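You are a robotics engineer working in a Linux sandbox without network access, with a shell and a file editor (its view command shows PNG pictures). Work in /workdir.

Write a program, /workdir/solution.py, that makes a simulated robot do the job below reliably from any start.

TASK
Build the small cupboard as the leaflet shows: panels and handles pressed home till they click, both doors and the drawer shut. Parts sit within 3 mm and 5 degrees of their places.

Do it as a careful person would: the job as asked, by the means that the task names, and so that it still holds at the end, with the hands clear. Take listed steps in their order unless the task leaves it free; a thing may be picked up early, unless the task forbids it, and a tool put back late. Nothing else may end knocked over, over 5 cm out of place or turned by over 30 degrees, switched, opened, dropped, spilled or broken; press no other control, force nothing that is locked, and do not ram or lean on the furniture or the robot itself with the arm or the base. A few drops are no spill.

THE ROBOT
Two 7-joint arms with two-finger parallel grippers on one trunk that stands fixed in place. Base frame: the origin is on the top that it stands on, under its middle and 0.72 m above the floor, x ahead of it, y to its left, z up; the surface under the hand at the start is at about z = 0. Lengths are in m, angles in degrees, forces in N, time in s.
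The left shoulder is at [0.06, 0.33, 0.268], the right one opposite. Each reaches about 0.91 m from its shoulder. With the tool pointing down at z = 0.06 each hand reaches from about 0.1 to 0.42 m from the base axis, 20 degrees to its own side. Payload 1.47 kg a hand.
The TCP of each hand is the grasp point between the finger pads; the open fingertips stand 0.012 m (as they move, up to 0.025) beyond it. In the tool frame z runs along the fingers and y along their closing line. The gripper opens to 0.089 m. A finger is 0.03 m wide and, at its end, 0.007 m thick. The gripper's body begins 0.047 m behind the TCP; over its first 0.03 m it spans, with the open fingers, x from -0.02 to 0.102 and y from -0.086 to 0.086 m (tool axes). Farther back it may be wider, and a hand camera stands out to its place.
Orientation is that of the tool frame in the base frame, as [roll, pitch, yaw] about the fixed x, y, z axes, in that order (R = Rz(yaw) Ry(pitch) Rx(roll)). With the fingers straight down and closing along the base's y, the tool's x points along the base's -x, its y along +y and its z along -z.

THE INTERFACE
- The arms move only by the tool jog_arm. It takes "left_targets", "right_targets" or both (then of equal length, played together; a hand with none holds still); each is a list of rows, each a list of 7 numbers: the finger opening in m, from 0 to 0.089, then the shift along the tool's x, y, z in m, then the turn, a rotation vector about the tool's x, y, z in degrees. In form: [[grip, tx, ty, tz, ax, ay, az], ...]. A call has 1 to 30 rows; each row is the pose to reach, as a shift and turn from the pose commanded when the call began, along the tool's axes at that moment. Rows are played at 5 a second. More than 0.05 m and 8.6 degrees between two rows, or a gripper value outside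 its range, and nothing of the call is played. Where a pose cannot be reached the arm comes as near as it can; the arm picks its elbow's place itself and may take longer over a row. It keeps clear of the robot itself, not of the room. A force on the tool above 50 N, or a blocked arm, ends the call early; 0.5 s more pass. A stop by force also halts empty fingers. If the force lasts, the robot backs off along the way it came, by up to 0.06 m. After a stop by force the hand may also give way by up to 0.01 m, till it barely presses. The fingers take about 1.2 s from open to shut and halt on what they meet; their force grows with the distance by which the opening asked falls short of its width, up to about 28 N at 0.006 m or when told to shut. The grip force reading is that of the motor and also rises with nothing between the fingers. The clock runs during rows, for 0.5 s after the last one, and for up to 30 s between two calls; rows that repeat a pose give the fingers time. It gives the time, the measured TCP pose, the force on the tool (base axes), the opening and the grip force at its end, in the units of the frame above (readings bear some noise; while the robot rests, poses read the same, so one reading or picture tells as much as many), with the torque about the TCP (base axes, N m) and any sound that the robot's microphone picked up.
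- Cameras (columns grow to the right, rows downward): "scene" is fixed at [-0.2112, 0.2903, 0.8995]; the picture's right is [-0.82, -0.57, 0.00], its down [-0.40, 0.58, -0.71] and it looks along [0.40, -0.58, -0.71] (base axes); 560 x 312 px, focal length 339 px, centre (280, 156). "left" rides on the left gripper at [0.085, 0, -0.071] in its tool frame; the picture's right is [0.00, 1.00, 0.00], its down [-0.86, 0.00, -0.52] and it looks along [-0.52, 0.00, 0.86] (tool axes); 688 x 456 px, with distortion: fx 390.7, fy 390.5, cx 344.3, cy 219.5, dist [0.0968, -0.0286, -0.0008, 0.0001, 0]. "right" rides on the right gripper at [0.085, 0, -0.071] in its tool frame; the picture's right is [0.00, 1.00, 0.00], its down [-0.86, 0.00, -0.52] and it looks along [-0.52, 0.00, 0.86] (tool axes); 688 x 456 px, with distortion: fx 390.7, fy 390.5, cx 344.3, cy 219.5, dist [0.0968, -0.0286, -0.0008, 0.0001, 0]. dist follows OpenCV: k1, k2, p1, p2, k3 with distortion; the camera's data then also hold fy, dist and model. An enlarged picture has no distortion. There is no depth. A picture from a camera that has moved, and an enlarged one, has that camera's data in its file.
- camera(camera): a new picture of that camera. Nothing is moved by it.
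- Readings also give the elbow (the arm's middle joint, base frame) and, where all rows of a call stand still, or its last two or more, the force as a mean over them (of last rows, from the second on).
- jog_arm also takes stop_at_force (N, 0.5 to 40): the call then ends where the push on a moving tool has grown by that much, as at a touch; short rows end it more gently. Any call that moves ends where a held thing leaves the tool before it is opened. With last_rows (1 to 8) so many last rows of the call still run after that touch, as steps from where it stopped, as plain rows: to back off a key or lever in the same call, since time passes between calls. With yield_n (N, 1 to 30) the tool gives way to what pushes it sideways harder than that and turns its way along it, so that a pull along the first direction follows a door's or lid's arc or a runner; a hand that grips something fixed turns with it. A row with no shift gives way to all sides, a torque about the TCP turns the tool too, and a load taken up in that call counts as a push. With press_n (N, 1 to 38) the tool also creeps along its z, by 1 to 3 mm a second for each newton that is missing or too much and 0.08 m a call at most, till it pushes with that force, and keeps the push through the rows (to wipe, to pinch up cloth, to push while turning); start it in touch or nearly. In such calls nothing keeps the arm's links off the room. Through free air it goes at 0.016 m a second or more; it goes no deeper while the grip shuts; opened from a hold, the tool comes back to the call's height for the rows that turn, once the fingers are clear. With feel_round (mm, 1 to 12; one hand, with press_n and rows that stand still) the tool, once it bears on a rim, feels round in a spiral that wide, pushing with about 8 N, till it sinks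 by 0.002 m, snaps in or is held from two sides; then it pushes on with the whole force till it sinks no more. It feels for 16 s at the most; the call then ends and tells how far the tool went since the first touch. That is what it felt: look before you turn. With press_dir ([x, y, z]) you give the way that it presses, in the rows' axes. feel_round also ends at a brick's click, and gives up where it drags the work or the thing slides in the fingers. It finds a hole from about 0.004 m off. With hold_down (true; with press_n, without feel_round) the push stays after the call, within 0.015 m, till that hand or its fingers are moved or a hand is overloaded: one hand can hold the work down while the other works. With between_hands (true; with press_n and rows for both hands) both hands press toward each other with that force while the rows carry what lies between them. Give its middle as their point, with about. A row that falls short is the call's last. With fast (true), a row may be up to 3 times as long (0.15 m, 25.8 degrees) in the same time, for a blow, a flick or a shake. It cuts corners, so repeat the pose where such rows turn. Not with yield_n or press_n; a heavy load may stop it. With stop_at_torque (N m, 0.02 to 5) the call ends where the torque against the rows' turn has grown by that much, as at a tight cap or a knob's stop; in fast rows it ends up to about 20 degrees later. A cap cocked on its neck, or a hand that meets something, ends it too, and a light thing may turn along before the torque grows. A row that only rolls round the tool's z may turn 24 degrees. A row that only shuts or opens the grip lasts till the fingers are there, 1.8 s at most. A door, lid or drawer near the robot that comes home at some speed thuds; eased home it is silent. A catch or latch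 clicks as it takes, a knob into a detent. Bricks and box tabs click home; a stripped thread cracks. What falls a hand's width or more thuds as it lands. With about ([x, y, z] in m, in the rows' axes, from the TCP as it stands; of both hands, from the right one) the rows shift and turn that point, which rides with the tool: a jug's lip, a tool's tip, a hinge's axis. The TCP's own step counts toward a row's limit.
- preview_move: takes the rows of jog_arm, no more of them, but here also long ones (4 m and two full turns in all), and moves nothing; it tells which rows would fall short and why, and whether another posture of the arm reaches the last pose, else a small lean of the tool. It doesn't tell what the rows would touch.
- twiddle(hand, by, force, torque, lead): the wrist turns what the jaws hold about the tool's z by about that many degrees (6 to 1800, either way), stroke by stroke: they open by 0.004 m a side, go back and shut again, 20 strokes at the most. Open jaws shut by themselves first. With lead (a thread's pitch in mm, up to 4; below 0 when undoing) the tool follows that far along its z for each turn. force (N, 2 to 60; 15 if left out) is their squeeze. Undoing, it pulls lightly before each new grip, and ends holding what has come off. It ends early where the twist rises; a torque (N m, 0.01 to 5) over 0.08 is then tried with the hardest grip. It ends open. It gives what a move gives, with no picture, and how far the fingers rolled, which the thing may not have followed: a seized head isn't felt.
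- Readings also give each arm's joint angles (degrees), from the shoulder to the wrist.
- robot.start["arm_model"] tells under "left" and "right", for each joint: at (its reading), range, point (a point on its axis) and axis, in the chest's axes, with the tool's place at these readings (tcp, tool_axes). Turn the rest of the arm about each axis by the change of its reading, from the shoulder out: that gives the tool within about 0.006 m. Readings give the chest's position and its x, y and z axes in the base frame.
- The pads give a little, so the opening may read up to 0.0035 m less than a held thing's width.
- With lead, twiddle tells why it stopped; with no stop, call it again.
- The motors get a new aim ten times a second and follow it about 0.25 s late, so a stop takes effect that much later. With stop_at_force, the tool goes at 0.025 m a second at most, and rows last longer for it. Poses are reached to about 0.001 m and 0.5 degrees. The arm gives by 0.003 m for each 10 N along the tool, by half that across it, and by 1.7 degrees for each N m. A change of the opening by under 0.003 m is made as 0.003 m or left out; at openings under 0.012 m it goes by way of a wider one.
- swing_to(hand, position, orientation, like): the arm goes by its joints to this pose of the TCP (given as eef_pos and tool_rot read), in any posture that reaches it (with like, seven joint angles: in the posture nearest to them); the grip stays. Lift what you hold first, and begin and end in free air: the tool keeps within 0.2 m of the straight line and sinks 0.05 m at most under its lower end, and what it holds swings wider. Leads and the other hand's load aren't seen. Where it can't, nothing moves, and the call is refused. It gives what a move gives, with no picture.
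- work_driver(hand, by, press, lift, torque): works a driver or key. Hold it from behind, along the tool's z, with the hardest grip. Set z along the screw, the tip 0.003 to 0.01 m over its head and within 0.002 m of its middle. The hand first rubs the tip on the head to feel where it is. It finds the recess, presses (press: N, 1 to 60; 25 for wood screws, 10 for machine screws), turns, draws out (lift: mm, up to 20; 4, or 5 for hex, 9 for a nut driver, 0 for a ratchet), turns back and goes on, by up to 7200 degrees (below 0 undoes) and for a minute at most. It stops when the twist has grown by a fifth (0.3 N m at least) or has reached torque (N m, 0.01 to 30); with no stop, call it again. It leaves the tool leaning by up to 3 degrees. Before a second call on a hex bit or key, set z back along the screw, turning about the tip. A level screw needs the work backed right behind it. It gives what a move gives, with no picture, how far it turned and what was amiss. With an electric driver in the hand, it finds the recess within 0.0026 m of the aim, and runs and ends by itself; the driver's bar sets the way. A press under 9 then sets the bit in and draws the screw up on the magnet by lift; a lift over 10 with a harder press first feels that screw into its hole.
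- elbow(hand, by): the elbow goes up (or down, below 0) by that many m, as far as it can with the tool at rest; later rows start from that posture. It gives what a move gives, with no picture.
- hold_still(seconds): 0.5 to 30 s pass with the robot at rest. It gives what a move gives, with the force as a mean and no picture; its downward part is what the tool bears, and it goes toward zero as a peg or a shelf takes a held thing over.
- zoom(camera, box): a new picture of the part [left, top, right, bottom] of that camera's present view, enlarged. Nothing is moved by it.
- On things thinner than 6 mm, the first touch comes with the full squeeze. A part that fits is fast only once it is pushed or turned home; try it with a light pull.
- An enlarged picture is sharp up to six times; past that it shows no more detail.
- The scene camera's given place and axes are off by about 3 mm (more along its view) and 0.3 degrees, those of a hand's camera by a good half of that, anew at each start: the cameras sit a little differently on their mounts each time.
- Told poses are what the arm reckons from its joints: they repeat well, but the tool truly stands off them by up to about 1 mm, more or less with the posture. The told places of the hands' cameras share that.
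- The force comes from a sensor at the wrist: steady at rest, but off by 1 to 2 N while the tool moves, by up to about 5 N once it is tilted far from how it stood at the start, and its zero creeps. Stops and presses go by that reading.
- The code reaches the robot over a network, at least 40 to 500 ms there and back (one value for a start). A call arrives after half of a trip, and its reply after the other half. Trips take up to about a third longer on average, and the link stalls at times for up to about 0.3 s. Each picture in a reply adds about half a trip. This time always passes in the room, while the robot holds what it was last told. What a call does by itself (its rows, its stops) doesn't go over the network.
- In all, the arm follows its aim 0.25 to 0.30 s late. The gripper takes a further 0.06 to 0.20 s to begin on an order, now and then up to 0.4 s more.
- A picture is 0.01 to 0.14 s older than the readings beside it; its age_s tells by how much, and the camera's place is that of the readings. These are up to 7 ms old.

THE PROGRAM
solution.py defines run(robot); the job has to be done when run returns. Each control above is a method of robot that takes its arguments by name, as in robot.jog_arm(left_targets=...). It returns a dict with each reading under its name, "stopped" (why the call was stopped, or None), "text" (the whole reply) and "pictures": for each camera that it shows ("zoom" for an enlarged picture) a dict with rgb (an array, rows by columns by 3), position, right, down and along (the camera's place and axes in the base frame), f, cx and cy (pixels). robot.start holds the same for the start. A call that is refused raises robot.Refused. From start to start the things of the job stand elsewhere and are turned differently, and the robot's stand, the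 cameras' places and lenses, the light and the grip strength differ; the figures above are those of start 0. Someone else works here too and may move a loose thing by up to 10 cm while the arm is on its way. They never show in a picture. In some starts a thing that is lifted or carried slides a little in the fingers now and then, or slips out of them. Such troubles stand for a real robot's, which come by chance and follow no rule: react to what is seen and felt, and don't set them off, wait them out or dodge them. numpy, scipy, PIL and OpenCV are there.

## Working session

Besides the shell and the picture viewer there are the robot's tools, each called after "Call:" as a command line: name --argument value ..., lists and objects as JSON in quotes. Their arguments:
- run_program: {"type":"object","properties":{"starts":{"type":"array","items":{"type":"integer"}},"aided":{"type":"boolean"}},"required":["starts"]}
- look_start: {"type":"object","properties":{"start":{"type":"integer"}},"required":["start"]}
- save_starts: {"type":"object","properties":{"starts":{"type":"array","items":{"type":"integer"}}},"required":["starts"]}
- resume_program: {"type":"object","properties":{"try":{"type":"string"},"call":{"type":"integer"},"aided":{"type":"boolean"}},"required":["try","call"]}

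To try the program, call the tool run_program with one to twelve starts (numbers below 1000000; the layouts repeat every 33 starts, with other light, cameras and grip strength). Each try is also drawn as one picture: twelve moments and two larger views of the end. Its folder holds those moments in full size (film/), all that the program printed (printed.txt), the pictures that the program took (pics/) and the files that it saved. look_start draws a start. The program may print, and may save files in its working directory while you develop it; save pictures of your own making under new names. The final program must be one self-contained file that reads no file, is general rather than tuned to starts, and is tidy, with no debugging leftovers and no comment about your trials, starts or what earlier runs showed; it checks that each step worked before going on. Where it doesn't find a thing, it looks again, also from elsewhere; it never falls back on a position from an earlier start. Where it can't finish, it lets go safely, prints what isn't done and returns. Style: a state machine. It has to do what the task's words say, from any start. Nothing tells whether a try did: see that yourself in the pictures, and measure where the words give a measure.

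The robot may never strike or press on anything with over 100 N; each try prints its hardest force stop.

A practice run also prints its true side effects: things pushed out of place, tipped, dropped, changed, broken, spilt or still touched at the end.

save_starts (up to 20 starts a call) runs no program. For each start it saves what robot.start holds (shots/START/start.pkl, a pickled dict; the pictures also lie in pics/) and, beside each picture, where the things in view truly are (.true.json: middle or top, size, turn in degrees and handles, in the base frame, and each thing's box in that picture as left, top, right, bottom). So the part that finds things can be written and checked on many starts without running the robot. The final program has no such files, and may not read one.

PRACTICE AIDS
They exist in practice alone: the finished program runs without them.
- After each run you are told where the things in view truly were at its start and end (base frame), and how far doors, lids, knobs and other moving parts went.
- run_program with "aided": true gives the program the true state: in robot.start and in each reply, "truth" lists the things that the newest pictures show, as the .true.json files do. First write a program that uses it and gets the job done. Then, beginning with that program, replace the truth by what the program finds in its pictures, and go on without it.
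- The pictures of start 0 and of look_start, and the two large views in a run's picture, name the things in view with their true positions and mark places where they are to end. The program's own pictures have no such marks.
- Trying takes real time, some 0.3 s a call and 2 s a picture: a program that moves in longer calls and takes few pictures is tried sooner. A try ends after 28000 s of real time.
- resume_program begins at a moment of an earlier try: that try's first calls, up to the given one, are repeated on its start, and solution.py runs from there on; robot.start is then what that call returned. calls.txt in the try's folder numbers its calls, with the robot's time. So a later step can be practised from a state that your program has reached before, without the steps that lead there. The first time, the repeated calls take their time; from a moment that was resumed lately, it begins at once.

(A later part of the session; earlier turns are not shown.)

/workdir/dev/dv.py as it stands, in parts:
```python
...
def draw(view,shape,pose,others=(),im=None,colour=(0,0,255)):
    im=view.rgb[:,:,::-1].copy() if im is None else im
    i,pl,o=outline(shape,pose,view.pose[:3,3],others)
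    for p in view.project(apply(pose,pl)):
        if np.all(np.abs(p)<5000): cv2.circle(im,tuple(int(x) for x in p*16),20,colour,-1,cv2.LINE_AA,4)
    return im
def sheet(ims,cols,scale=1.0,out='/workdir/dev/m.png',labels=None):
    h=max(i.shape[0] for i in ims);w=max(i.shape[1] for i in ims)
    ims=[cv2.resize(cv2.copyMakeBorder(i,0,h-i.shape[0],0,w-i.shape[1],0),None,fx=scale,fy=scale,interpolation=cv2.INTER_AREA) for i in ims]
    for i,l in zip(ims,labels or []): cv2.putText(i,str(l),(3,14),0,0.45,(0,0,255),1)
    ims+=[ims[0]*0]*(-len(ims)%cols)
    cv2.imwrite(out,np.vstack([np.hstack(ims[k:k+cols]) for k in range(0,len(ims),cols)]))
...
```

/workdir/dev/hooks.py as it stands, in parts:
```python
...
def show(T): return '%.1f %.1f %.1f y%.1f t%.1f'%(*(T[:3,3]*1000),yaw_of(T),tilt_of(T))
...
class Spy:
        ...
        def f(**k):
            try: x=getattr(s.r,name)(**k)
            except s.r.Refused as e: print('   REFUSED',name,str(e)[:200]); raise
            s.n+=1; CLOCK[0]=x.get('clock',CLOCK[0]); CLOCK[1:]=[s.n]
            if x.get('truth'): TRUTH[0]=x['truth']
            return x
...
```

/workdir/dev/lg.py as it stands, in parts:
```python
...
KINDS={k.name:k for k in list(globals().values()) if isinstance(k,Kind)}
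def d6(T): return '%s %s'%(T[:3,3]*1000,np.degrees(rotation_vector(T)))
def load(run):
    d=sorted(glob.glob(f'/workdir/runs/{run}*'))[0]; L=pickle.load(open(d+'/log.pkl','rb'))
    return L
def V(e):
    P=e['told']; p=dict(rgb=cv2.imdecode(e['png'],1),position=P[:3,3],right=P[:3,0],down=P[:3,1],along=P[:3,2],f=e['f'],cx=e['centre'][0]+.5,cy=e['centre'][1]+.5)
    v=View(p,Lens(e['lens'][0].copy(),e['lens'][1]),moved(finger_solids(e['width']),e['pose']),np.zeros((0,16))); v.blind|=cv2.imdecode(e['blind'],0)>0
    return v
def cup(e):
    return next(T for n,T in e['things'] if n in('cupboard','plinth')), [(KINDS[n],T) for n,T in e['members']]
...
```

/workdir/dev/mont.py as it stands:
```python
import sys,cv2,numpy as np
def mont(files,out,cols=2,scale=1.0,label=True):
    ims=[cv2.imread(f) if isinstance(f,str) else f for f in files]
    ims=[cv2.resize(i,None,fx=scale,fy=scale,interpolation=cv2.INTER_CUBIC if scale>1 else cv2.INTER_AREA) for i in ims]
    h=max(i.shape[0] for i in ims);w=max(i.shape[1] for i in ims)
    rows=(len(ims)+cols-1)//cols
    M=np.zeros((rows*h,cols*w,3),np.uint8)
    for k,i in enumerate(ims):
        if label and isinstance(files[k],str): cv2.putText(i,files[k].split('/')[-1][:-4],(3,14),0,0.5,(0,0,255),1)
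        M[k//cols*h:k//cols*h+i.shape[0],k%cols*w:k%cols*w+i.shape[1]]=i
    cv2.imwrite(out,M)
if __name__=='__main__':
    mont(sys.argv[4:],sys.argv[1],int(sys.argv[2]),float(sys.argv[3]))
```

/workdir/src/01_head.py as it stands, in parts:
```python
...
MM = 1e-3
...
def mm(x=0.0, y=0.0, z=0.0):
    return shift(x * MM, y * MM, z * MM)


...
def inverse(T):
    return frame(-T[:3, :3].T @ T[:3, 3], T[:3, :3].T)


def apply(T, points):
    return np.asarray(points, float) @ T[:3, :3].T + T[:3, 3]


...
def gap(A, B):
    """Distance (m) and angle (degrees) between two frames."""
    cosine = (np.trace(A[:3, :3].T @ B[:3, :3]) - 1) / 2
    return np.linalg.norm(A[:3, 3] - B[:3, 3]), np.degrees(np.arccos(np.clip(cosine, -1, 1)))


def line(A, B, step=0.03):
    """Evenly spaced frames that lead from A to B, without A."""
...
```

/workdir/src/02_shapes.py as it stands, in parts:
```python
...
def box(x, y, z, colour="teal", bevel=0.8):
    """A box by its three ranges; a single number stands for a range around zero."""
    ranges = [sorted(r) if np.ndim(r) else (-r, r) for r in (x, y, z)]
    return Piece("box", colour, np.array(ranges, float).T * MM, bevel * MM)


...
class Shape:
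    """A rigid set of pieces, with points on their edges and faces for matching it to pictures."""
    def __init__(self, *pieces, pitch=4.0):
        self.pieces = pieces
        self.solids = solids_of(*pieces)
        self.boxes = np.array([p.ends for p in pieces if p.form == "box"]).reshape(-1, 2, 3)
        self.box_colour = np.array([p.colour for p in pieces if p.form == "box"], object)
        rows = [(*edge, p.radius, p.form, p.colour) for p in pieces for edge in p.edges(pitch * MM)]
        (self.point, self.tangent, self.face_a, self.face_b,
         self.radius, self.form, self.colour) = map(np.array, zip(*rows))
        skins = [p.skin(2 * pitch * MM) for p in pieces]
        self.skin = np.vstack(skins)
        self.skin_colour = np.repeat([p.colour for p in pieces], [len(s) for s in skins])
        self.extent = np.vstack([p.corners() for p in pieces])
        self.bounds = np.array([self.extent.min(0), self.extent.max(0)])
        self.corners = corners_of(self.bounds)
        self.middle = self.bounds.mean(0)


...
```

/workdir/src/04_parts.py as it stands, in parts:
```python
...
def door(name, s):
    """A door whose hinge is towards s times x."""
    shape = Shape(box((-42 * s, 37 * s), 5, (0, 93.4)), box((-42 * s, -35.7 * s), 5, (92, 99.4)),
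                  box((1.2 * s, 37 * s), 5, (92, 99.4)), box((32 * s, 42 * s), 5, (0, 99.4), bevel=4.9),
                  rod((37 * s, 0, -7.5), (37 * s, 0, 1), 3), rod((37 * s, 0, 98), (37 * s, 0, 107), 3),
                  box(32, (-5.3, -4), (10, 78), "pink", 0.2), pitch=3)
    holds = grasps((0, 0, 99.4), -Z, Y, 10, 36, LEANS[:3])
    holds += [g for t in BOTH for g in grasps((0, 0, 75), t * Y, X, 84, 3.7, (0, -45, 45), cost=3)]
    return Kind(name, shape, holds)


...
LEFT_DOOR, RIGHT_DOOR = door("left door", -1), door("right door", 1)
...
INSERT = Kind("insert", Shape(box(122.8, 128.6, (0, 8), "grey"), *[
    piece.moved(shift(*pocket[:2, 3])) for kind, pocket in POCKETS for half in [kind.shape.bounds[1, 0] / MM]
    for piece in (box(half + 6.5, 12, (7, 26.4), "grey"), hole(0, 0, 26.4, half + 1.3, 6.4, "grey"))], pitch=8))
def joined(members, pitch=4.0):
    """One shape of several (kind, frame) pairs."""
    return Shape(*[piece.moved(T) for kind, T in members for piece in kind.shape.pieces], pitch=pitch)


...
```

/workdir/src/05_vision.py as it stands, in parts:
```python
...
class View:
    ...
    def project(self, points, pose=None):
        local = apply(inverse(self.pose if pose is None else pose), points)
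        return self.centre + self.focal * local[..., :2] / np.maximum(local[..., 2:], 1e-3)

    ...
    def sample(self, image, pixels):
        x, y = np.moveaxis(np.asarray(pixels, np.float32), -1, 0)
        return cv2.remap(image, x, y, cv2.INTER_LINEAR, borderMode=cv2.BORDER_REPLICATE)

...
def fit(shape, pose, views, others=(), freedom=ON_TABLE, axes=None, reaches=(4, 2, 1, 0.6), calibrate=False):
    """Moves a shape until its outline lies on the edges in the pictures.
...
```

View /workdir/runs/026_start101/film.png

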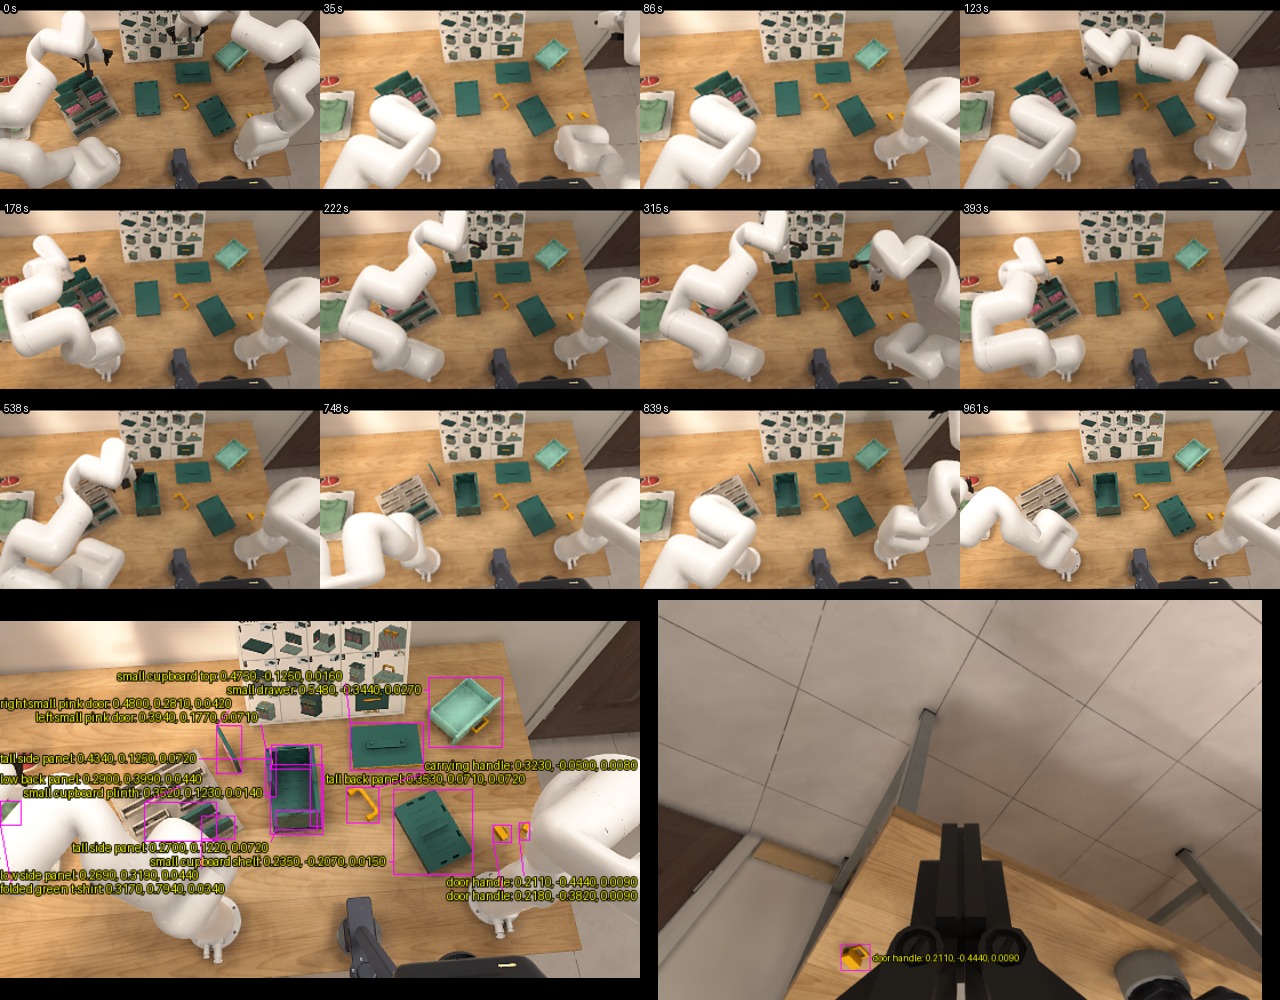

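```bash
cd /workdir; cat dev/dv.py; cat > dev/f.py <<'E'
# f.py RUN cols scale idx.. : pictures with the best recorded fit drawn
exec(open('/workdir/dev/lg.py').read().split("if __name__")[0])
L=load(sys.argv[1]); ims=[]; idx=[int(a) for a in sys.argv[4:]]
for i in idx:
    e=L[abs(i)]; v=V(e); im=v.rgb[:,:,::-1].copy()
    if e['fits'] and i>0:
        T,q,P=max(e['fits'],key=lambda f:f[1])
        if e['who'][-1]=='look_across':
            n=[x for x in L[:i] if x['who'][-1]=='observe' and x['who'][0]=='take'][-1]; P=n['fits'][0][2]
        else: n=e
        name=min(n['things'],key=lambda t:gap(t[1],P)[0])[0]
        sh=joined(cup(e)[1]) if name=='cupboard' else KINDS[name].shape
        draw(v,sh,T,im=im)
    ims.append(im)
sheet(ims,int(sys.argv[2]),float(sys.argv[3]),labels=['%d %s'%(i,L[abs(i)]['who'][-1]) for i in idx])
E
python dev/f.py 026_start125 3 0.8 27 28 34 16 23 24
```

```text
import sys,pickle,glob,json,time; sys.path.insert(0,'/workdir/dev')
for f in sorted(glob.glob('/workdir/src/[0-9]*.py')): exec(open(f).read())
from mont import mont
np.set_printoptions(precision=2,suppress=True,linewidth=170)
class FakeRobot:
    class Refused(Exception): pass
    def __init__(s,start): s.start=pickle.load(open(f'/workdir/shots/{start}/start.pkl','rb'))
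def draw(view,shape,pose,others=(),im=None,colour=(0,0,255)):
    im=view.rgb[:,:,::-1].copy() if im is None else im
    i,pl,o=outline(shape,pose,view.pose[:3,3],others)
    for p in view.project(apply(pose,pl)):
        if np.all(np.abs(p)<5000): cv2.circle(im,tuple(int(x) for x in p*16),20,colour,-1,cv2.LINE_AA,4)
    return im
def sheet(ims,cols,scale=1.0,out='/workdir/dev/m.png',labels=None):
    h=max(i.shape[0] for i in ims);w=max(i.shape[1] for i in ims)
    ims=[cv2.resize(cv2.copyMakeBorder(i,0,h-i.shape[0],0,w-i.shape[1],0),None,fx=scale,fy=scale,interpolation=cv2.INTER_AREA) for i in ims]
    for i,l in zip(ims,labels or []): cv2.putText(i,str(l),(3,14),0,0.45,(0,0,255),1)
    ims+=[ims[0]*0]*(-len(ims)%cols)
    cv2.imwrite(out,np.vstack([np.hstack(ims[k:k+cols]) for k in range(0,len(ims),cols)]))
def tpose(t,z=0): return flat(t['centre'][0],t['centre'][1],t['yaw'],z)
def show(T): return '%.2f %.2f %.2f yaw %.2f tilt %.2f'%(*(T[:3,3]*1000),yaw_of(T),tilt_of(T))
def shapefit(build,par,pose,views,iters=(2,1,0.7,0.5),others=(),prior=0.03):
    keys=list(par);x=np.r_[np.zeros(3),[par[k] for k in keys]];x0=x.copy()
    P=lambda x: flat(pose[0,3]+x[0]*MM,pose[1,3]+x[1]*MM,x[2])@shift(-pose[0,3],-pose[1,3])@pose
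    for reach in iters:
        sh=build(**dict(zip(keys,x[3:])));T=P(x)
        D=[]
        for k in range(len(keys)):
            for eps in (1e-3,-1e-3):
                y=x[3:].copy();y[k]+=eps;s2=build(**dict(zip(keys,y)))
                if len(s2.point)==len(sh.point): break
            D.append(((s2.point-sh.point)/eps,(s2.radius-sh.radius)/eps))
        E=[]
        for v in views:
            idx,pl,out=outline(sh,T,v.pose[:3,3],others)
            e=find_edges(v,sh,T,reach*MM,others)
            j=np.array([np.argmin(np.linalg.norm(pl-p,axis=1)) for p in e[0]],int)
            E.append((e,np.array([d[0][idx[j]]+d[1][idx[j]][:,None]*out[j] for d in D])))
        xb=x.copy()
        def mis(x): return np.concatenate([np.sum((v.project(apply(P(x),e[0]+np.tensordot(x[3:]-xb[3:],d,1)))-e[1])*e[2],1) for v,(e,d) in zip(views,E)])/MM
        x=least_squares(lambda x:np.r_[mis(x),prior*(x-x0)],x,loss='cauchy',f_scale=0.3*reach).x
    m=mis(x);print({k:round(float(a),2) for k,a in zip(keys,x[3:])},'| pose',show(P(x)),'| mad %.2f in %.2f'%(np.median(np.abs(m)),np.mean(np.abs(m)<0.5)))
    return build(**dict(zip(keys,x[3:]))),P(x)Traceback (most recent call last):
  File "/workdir/dev/f.py", line 9, in <module>
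    n=[x for x in L[:i] if x['who'][-1]=='observe' and x['who'][0]=='take'][-1]; P=n['fits'][0][2]
      ~~~~~~~~~~~~~~~~~~~~~~~~~~~~~~~~~~~~~~~~~~~~~~~~~~~~~~~~~~~~~~~~~~~~~^^^^
IndexError: list index out of range
```

View /workdir/dev/m.png

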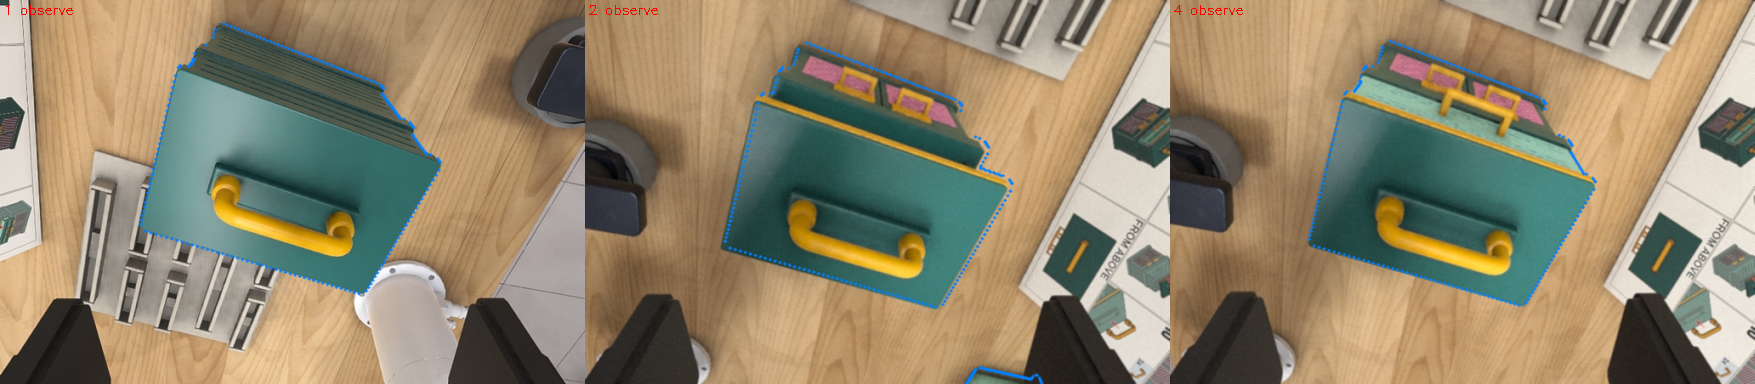

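```bash
cd /workdir; cat > dev/f.py <<'E'
# f.py RUN cols scale idx.. : pictures with the best recorded fit drawn
exec(open('/workdir/dev/lg.py').read().split("if __name__")[0])
L=load(sys.argv[1]); ims=[]; idx=[int(a) for a in sys.argv[4:]]
for i in idx:
    e=L[abs(i)]; v=V(e); im=v.rgb[:,:,::-1].copy()
    if e['fits'] and i>0:
        T,q,P=max(e['fits'],key=lambda f:f[1])
        if 'look_across' in e['who']: name=[x for x in L[:i+2] if x['load']][-1]['load'][0]
        else: name=min(e['things'],key=lambda t:gap(t[1],P)[0])[0]
        sh=joined(cup(e)[1]) if name=='cupboard' else KINDS[name].shape
        draw(v,sh,T,im=im)
    ims.append(im)
sheet(ims,int(sys.argv[2]),float(sys.argv[3]),labels=['%d %s'%(i,L[abs(i)]['who'][-1]) for i in idx])
E
python dev/f.py 026_start125 3 0.8 27 28 34 16 23 24
```

```text
(no output)
```

View /workdir/dev/m.png

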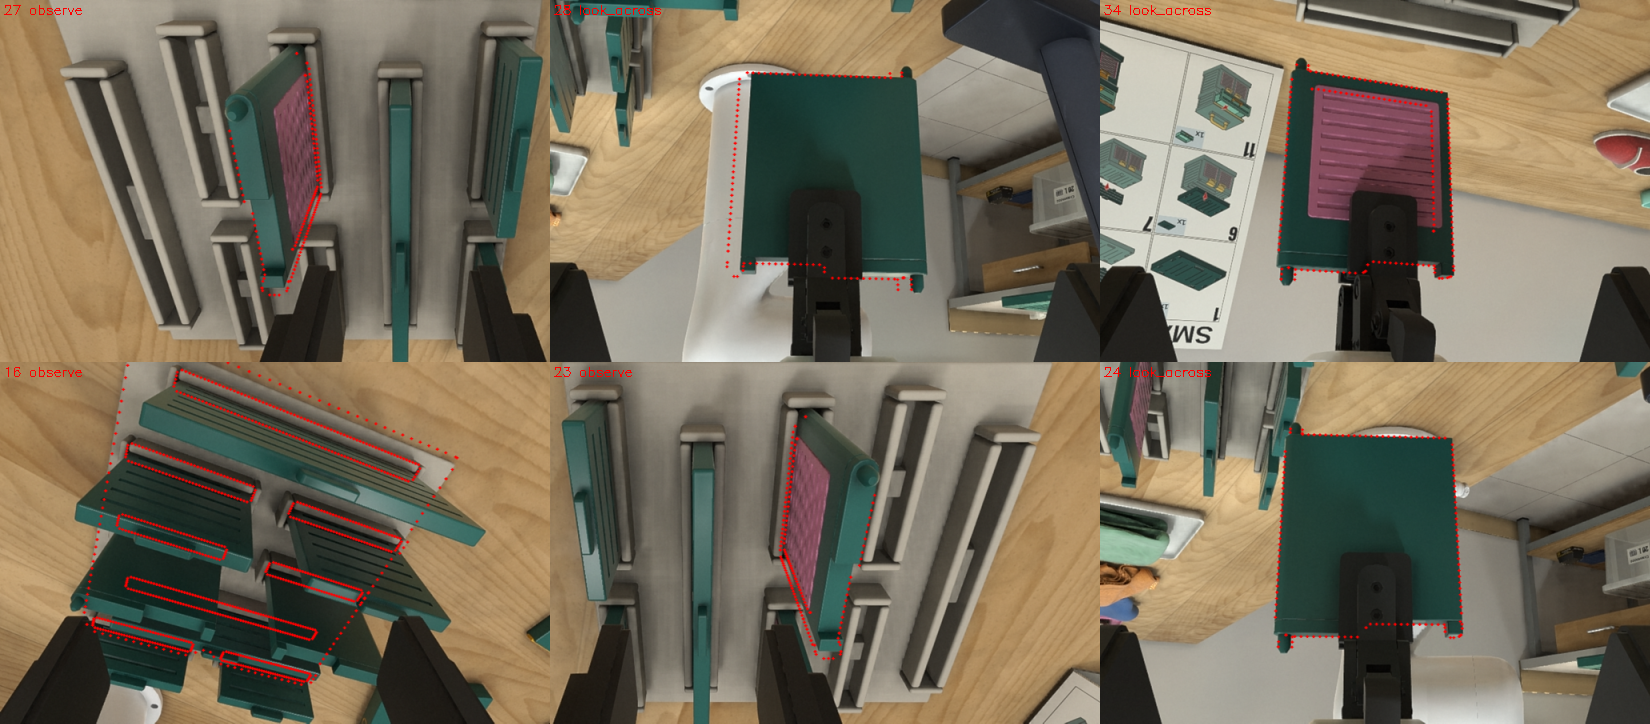

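```bash
cd /workdir
sed -n '96,104p;256,263p' runs/026_start101/calls.txt | cut -c1-200; python dev/f.py 026_start101 3 0.7 21 23 25 -34 -35 -36 -37 -38 -39
```

```text
96 211.0 s jog_arm
97 214.4 s jog_arm
98 216.1 s jog_arm
99 217.9 s jog_arm
100 219.8 s jog_arm
101 222.1 s swing_to
102 223.9 s jog_arm
103 228.8 s jog_arm
104 229.9 s jog_arm
256 523.5 s jog_arm
257 524.5 s jog_arm
258 528.0 s jog_arm
259 529.6 s jog_arm
260 531.4 s jog_arm
261 533.3 s jog_arm
262 535.5 s swing_to
263 537.8 s jog_arm
```

View /workdir/dev/m.png

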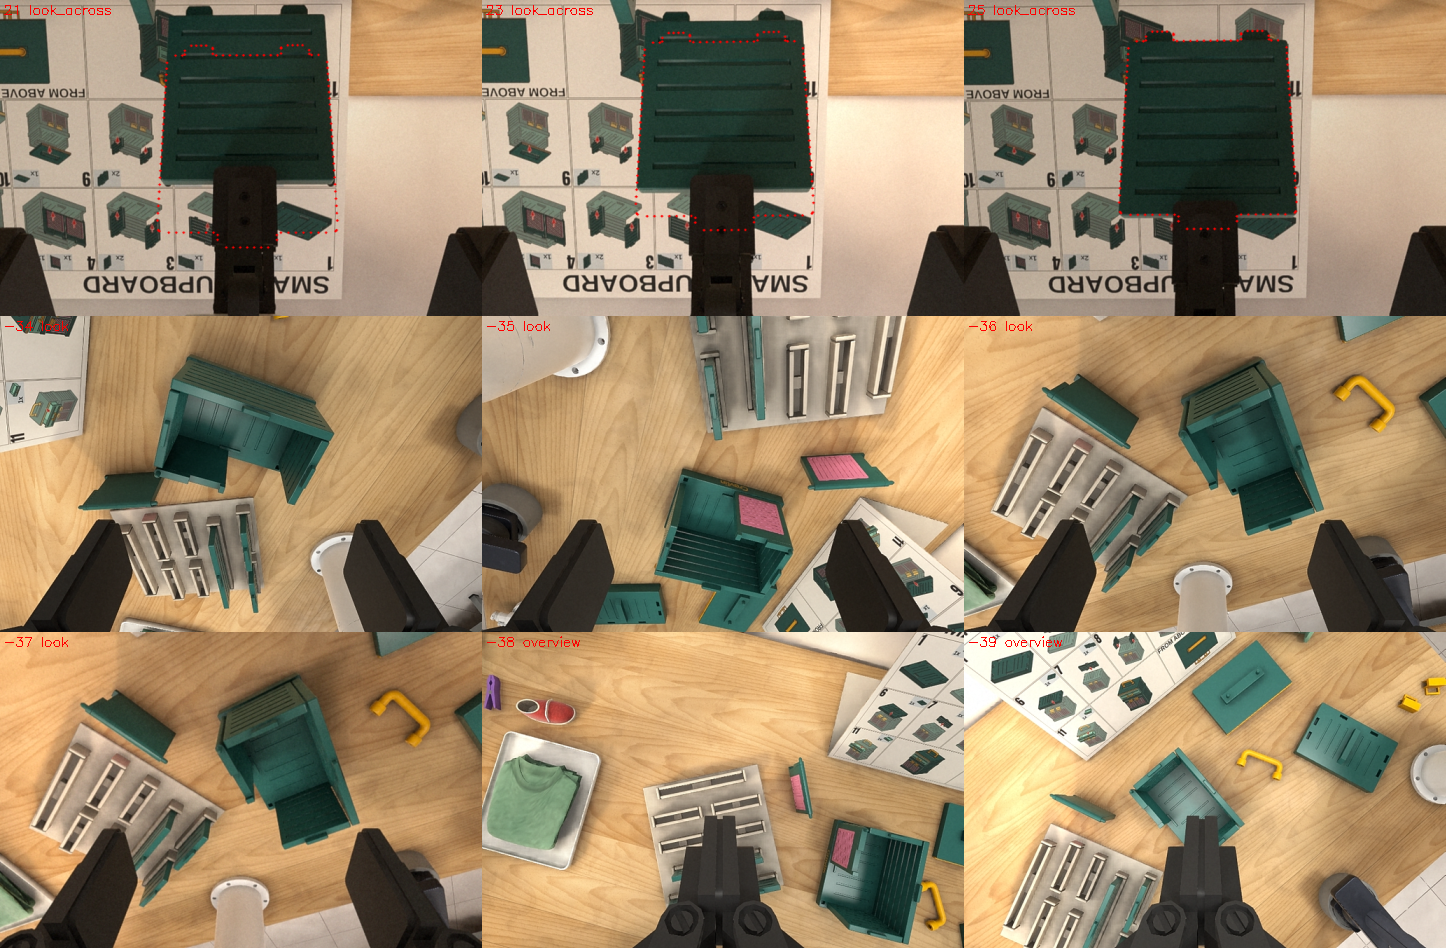

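```bash
cd /workdir; python - <<'E'
import sys; sys.path.insert(0,'dev'); from sub import sub
sub('src/02_shapes.py','''np.array([p.ends for p in pieces if p.form == "box"]).reshape(-1, 2, 3)''','''np.reshape([p.ends + [[0.3 * p.radius], [-0.3 * p.radius]] for p in pieces if p.form == "box"],
                                (-1, 2, 3))''')
E
cat > dev/t21.py <<'E'
exec(open('/workdir/dev/lg.py').read().split("if __name__")[0])
L=load('026_start125'); ims=[]
def rect(v,T,y):
    xs,zs=np.arange(-50,50,.125),np.arange(112,-12,-.125)
    P=np.dstack([*np.meshgrid(xs,zs)]); P=np.dstack([P[...,0],P[...,0]*0+y,P[...,1]])*MM
    im=v.sample(v.rgb[:,:,::-1].copy(),v.project(apply(T,P))); im=np.uint8(255*(im/255)**.55)
    for x in range(-40,50,10): cv2.line(im,(int((x+50)*8),0),(int((x+50)*8),2000),(0,0,255),1); cv2.putText(im,str(x),(int((x+50)*8),14),0,.5,(0,0,0))
    for z in range(0,110,10): cv2.line(im,(0,int((112-z)*8)),(2000,int((112-z)*8)),(0,0,255),1); cv2.putText(im,str(z),(2,int((112-z)*8)),0,.5,(0,0,0))
    return im
for i,y in ((34,-5),(28,5)):
    e=L[i]; v=V(e); T=max(e['fits'],key=lambda f:f[1])[0]
    if i==28: T=T@mm(6)
    sh=Shape(*RIGHT_DOOR.shape.pieces[:-1],pitch=2)
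    T2,q=fit(sh,T,[v],(),(1,.1,1,.1,1,.1),T); print(d6(inverse(T)@T2),q)
    ims.append(rect(v,T2,y))
sheet(ims,2,1)
E
python dev/t21.py
```

```text
[-0.2   0.92 -0.48] [0.29 0.07 0.1 ] 0.8757062146892656
[-0.46 -2.22 -1.29] [-0.09  0.14  0.01] 0.9560439560439561
```

View /workdir/dev/m.png

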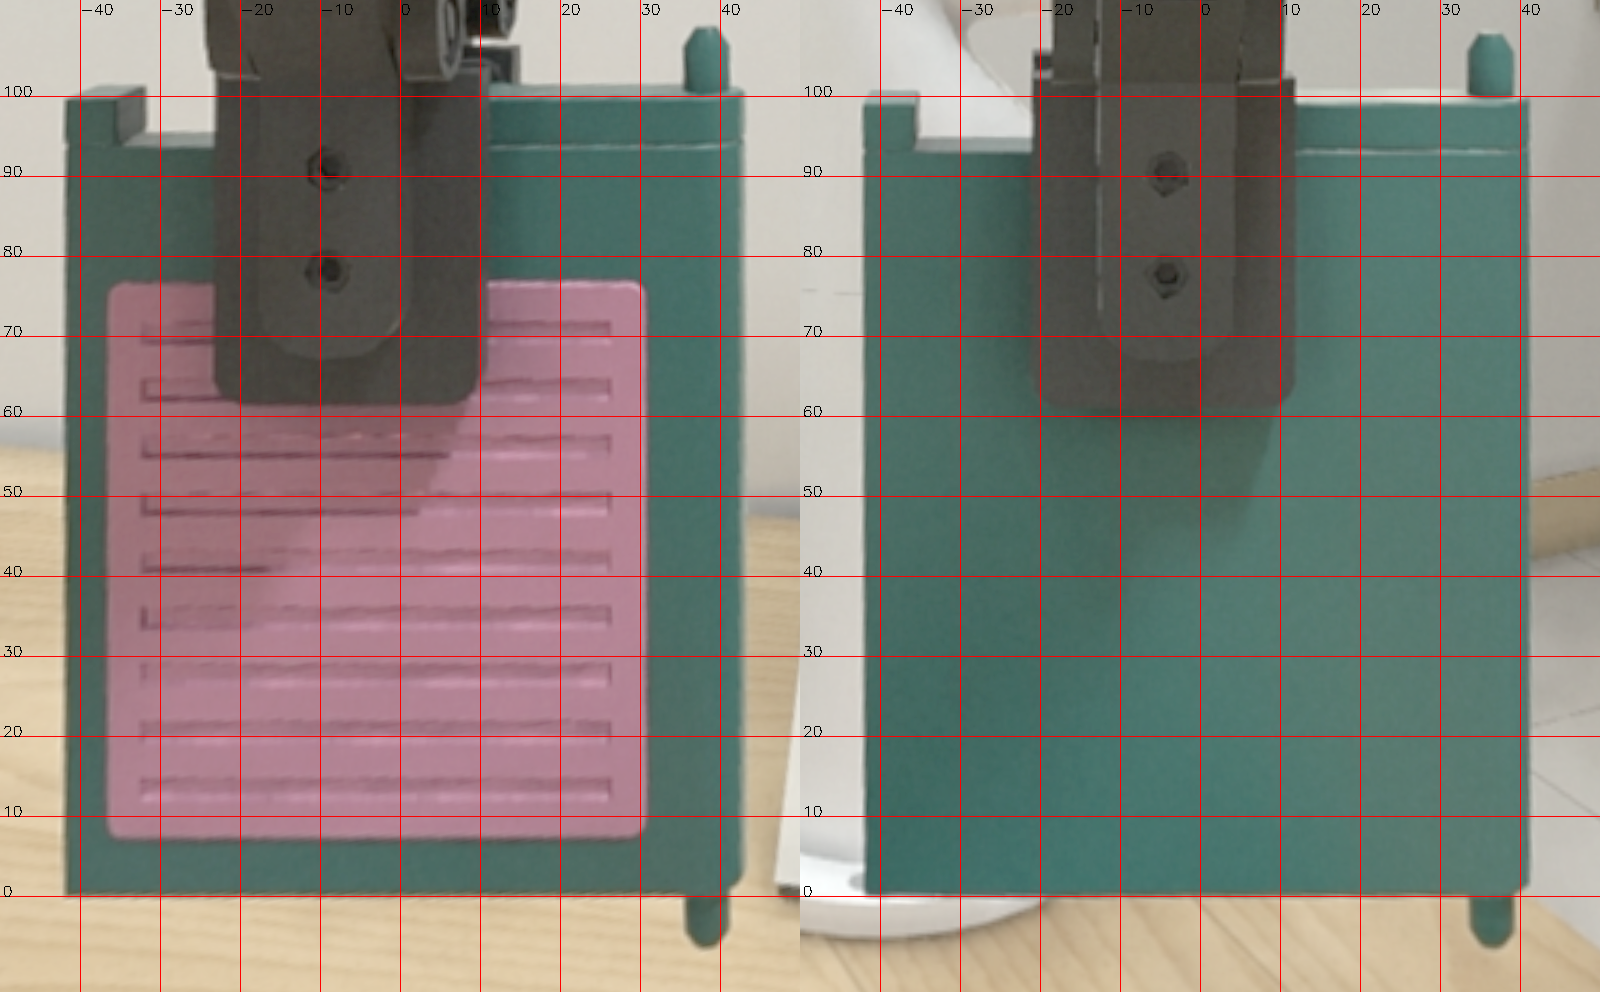

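```bash
cd /workdir; python - <<'E'
import sys; sys.path.insert(0,'dev'); from sub import sub
sub('src/04_parts.py','''box(32, (-5.3, -4), (10, 78), "pink", 0.2)''','''box((-36.5 * s, 30.7 * s), (-5.3, -4), (7.3, 76.8), "pink", 0.2)''')
E
cat > dev/t22.py <<'E'
exec(open('/workdir/dev/lg.py').read().split("if __name__")[0])
L=load('026_start112'); ims=[]
def rect(v,T,z):
    xs,ys=np.arange(-135,135,1/3),np.arange(140,-140,-1/3)
    P=np.dstack([*np.meshgrid(xs,ys)]); P=np.dstack([P[...,0],P[...,1],P[...,0]*0+z])*MM
    im=v.sample(v.rgb[:,:,::-1].copy(),v.project(apply(T,P)))
    for p in INSERT.shape.pieces:
        if abs(p.ends[1,2]/MM-z)<1:
            a,b=p.ends[:,:2]/MM; cv2.rectangle(im,(int((a[0]+135)*3),int((140-a[1])*3)),(int((b[0]+135)*3),int((140-b[1])*3)),(0,0,255),1)
    return im
for i in (41,):
    e=L[i]; v=V(e); T=max(e['fits'],key=lambda f:f[1])[0]
    print([t for t in e['truth'] if 'insert' in t['name']], show(T))
    ims+=[rect(v,T,26.4),rect(v,T,8)]
sheet(ims,2,1)
E
python dev/t22.py
```

```text
[{'name': 'packing insert', 'centre': [0.376, 0.372, 0.014], 'size': [0.25, 0.26, 0.027], 'yaw': -95.0, 'tilt': 0, 'foot_top_z': [0.0, 0.027]}] 376.97 372.37 0.00 yaw -95.05 tilt 0.00
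```

View /workdir/dev/m.png

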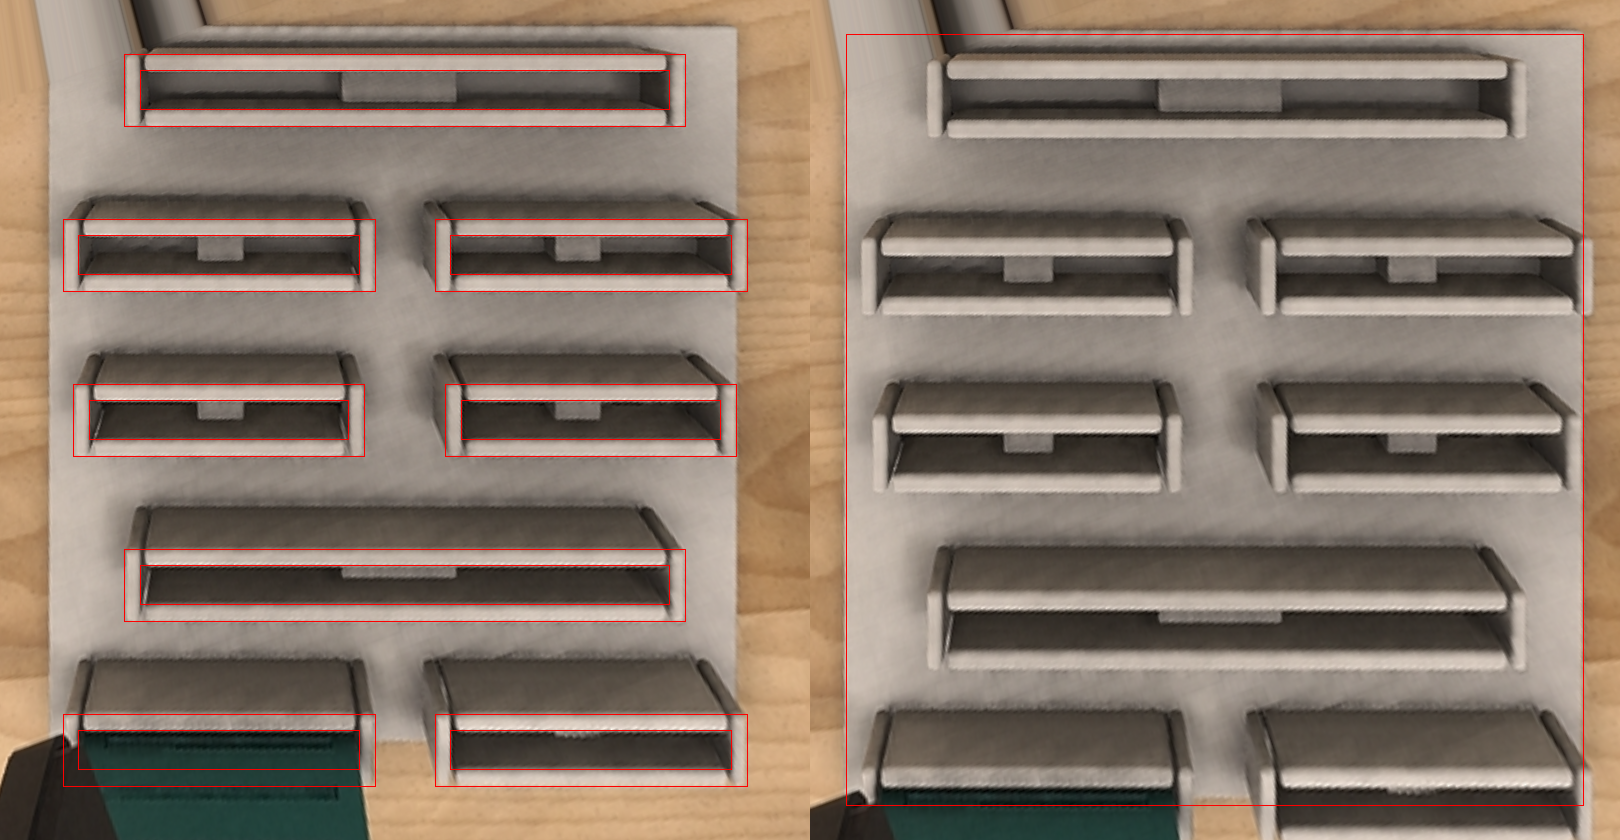

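```bash
cd /workdir; python dev/f.py 026_start112 3 0.75 47 55 56 59 60 -61; python - <<'E'
import pickle
L=pickle.load(open('/workdir/runs/026_start112/log.pkl','rb'))
print([t for t in L[61]['truth'] if 'drawer' in t['name']])
E
```

```text
[{'name': 'small drawer', 'centre': [0.234, 0.213, 0.042], 'size': [0.174, 0.124, 0.054], 'yaw': -84.0, 'tilt': 11, 'foot_top_z': [0.0, 0.085]}]
```

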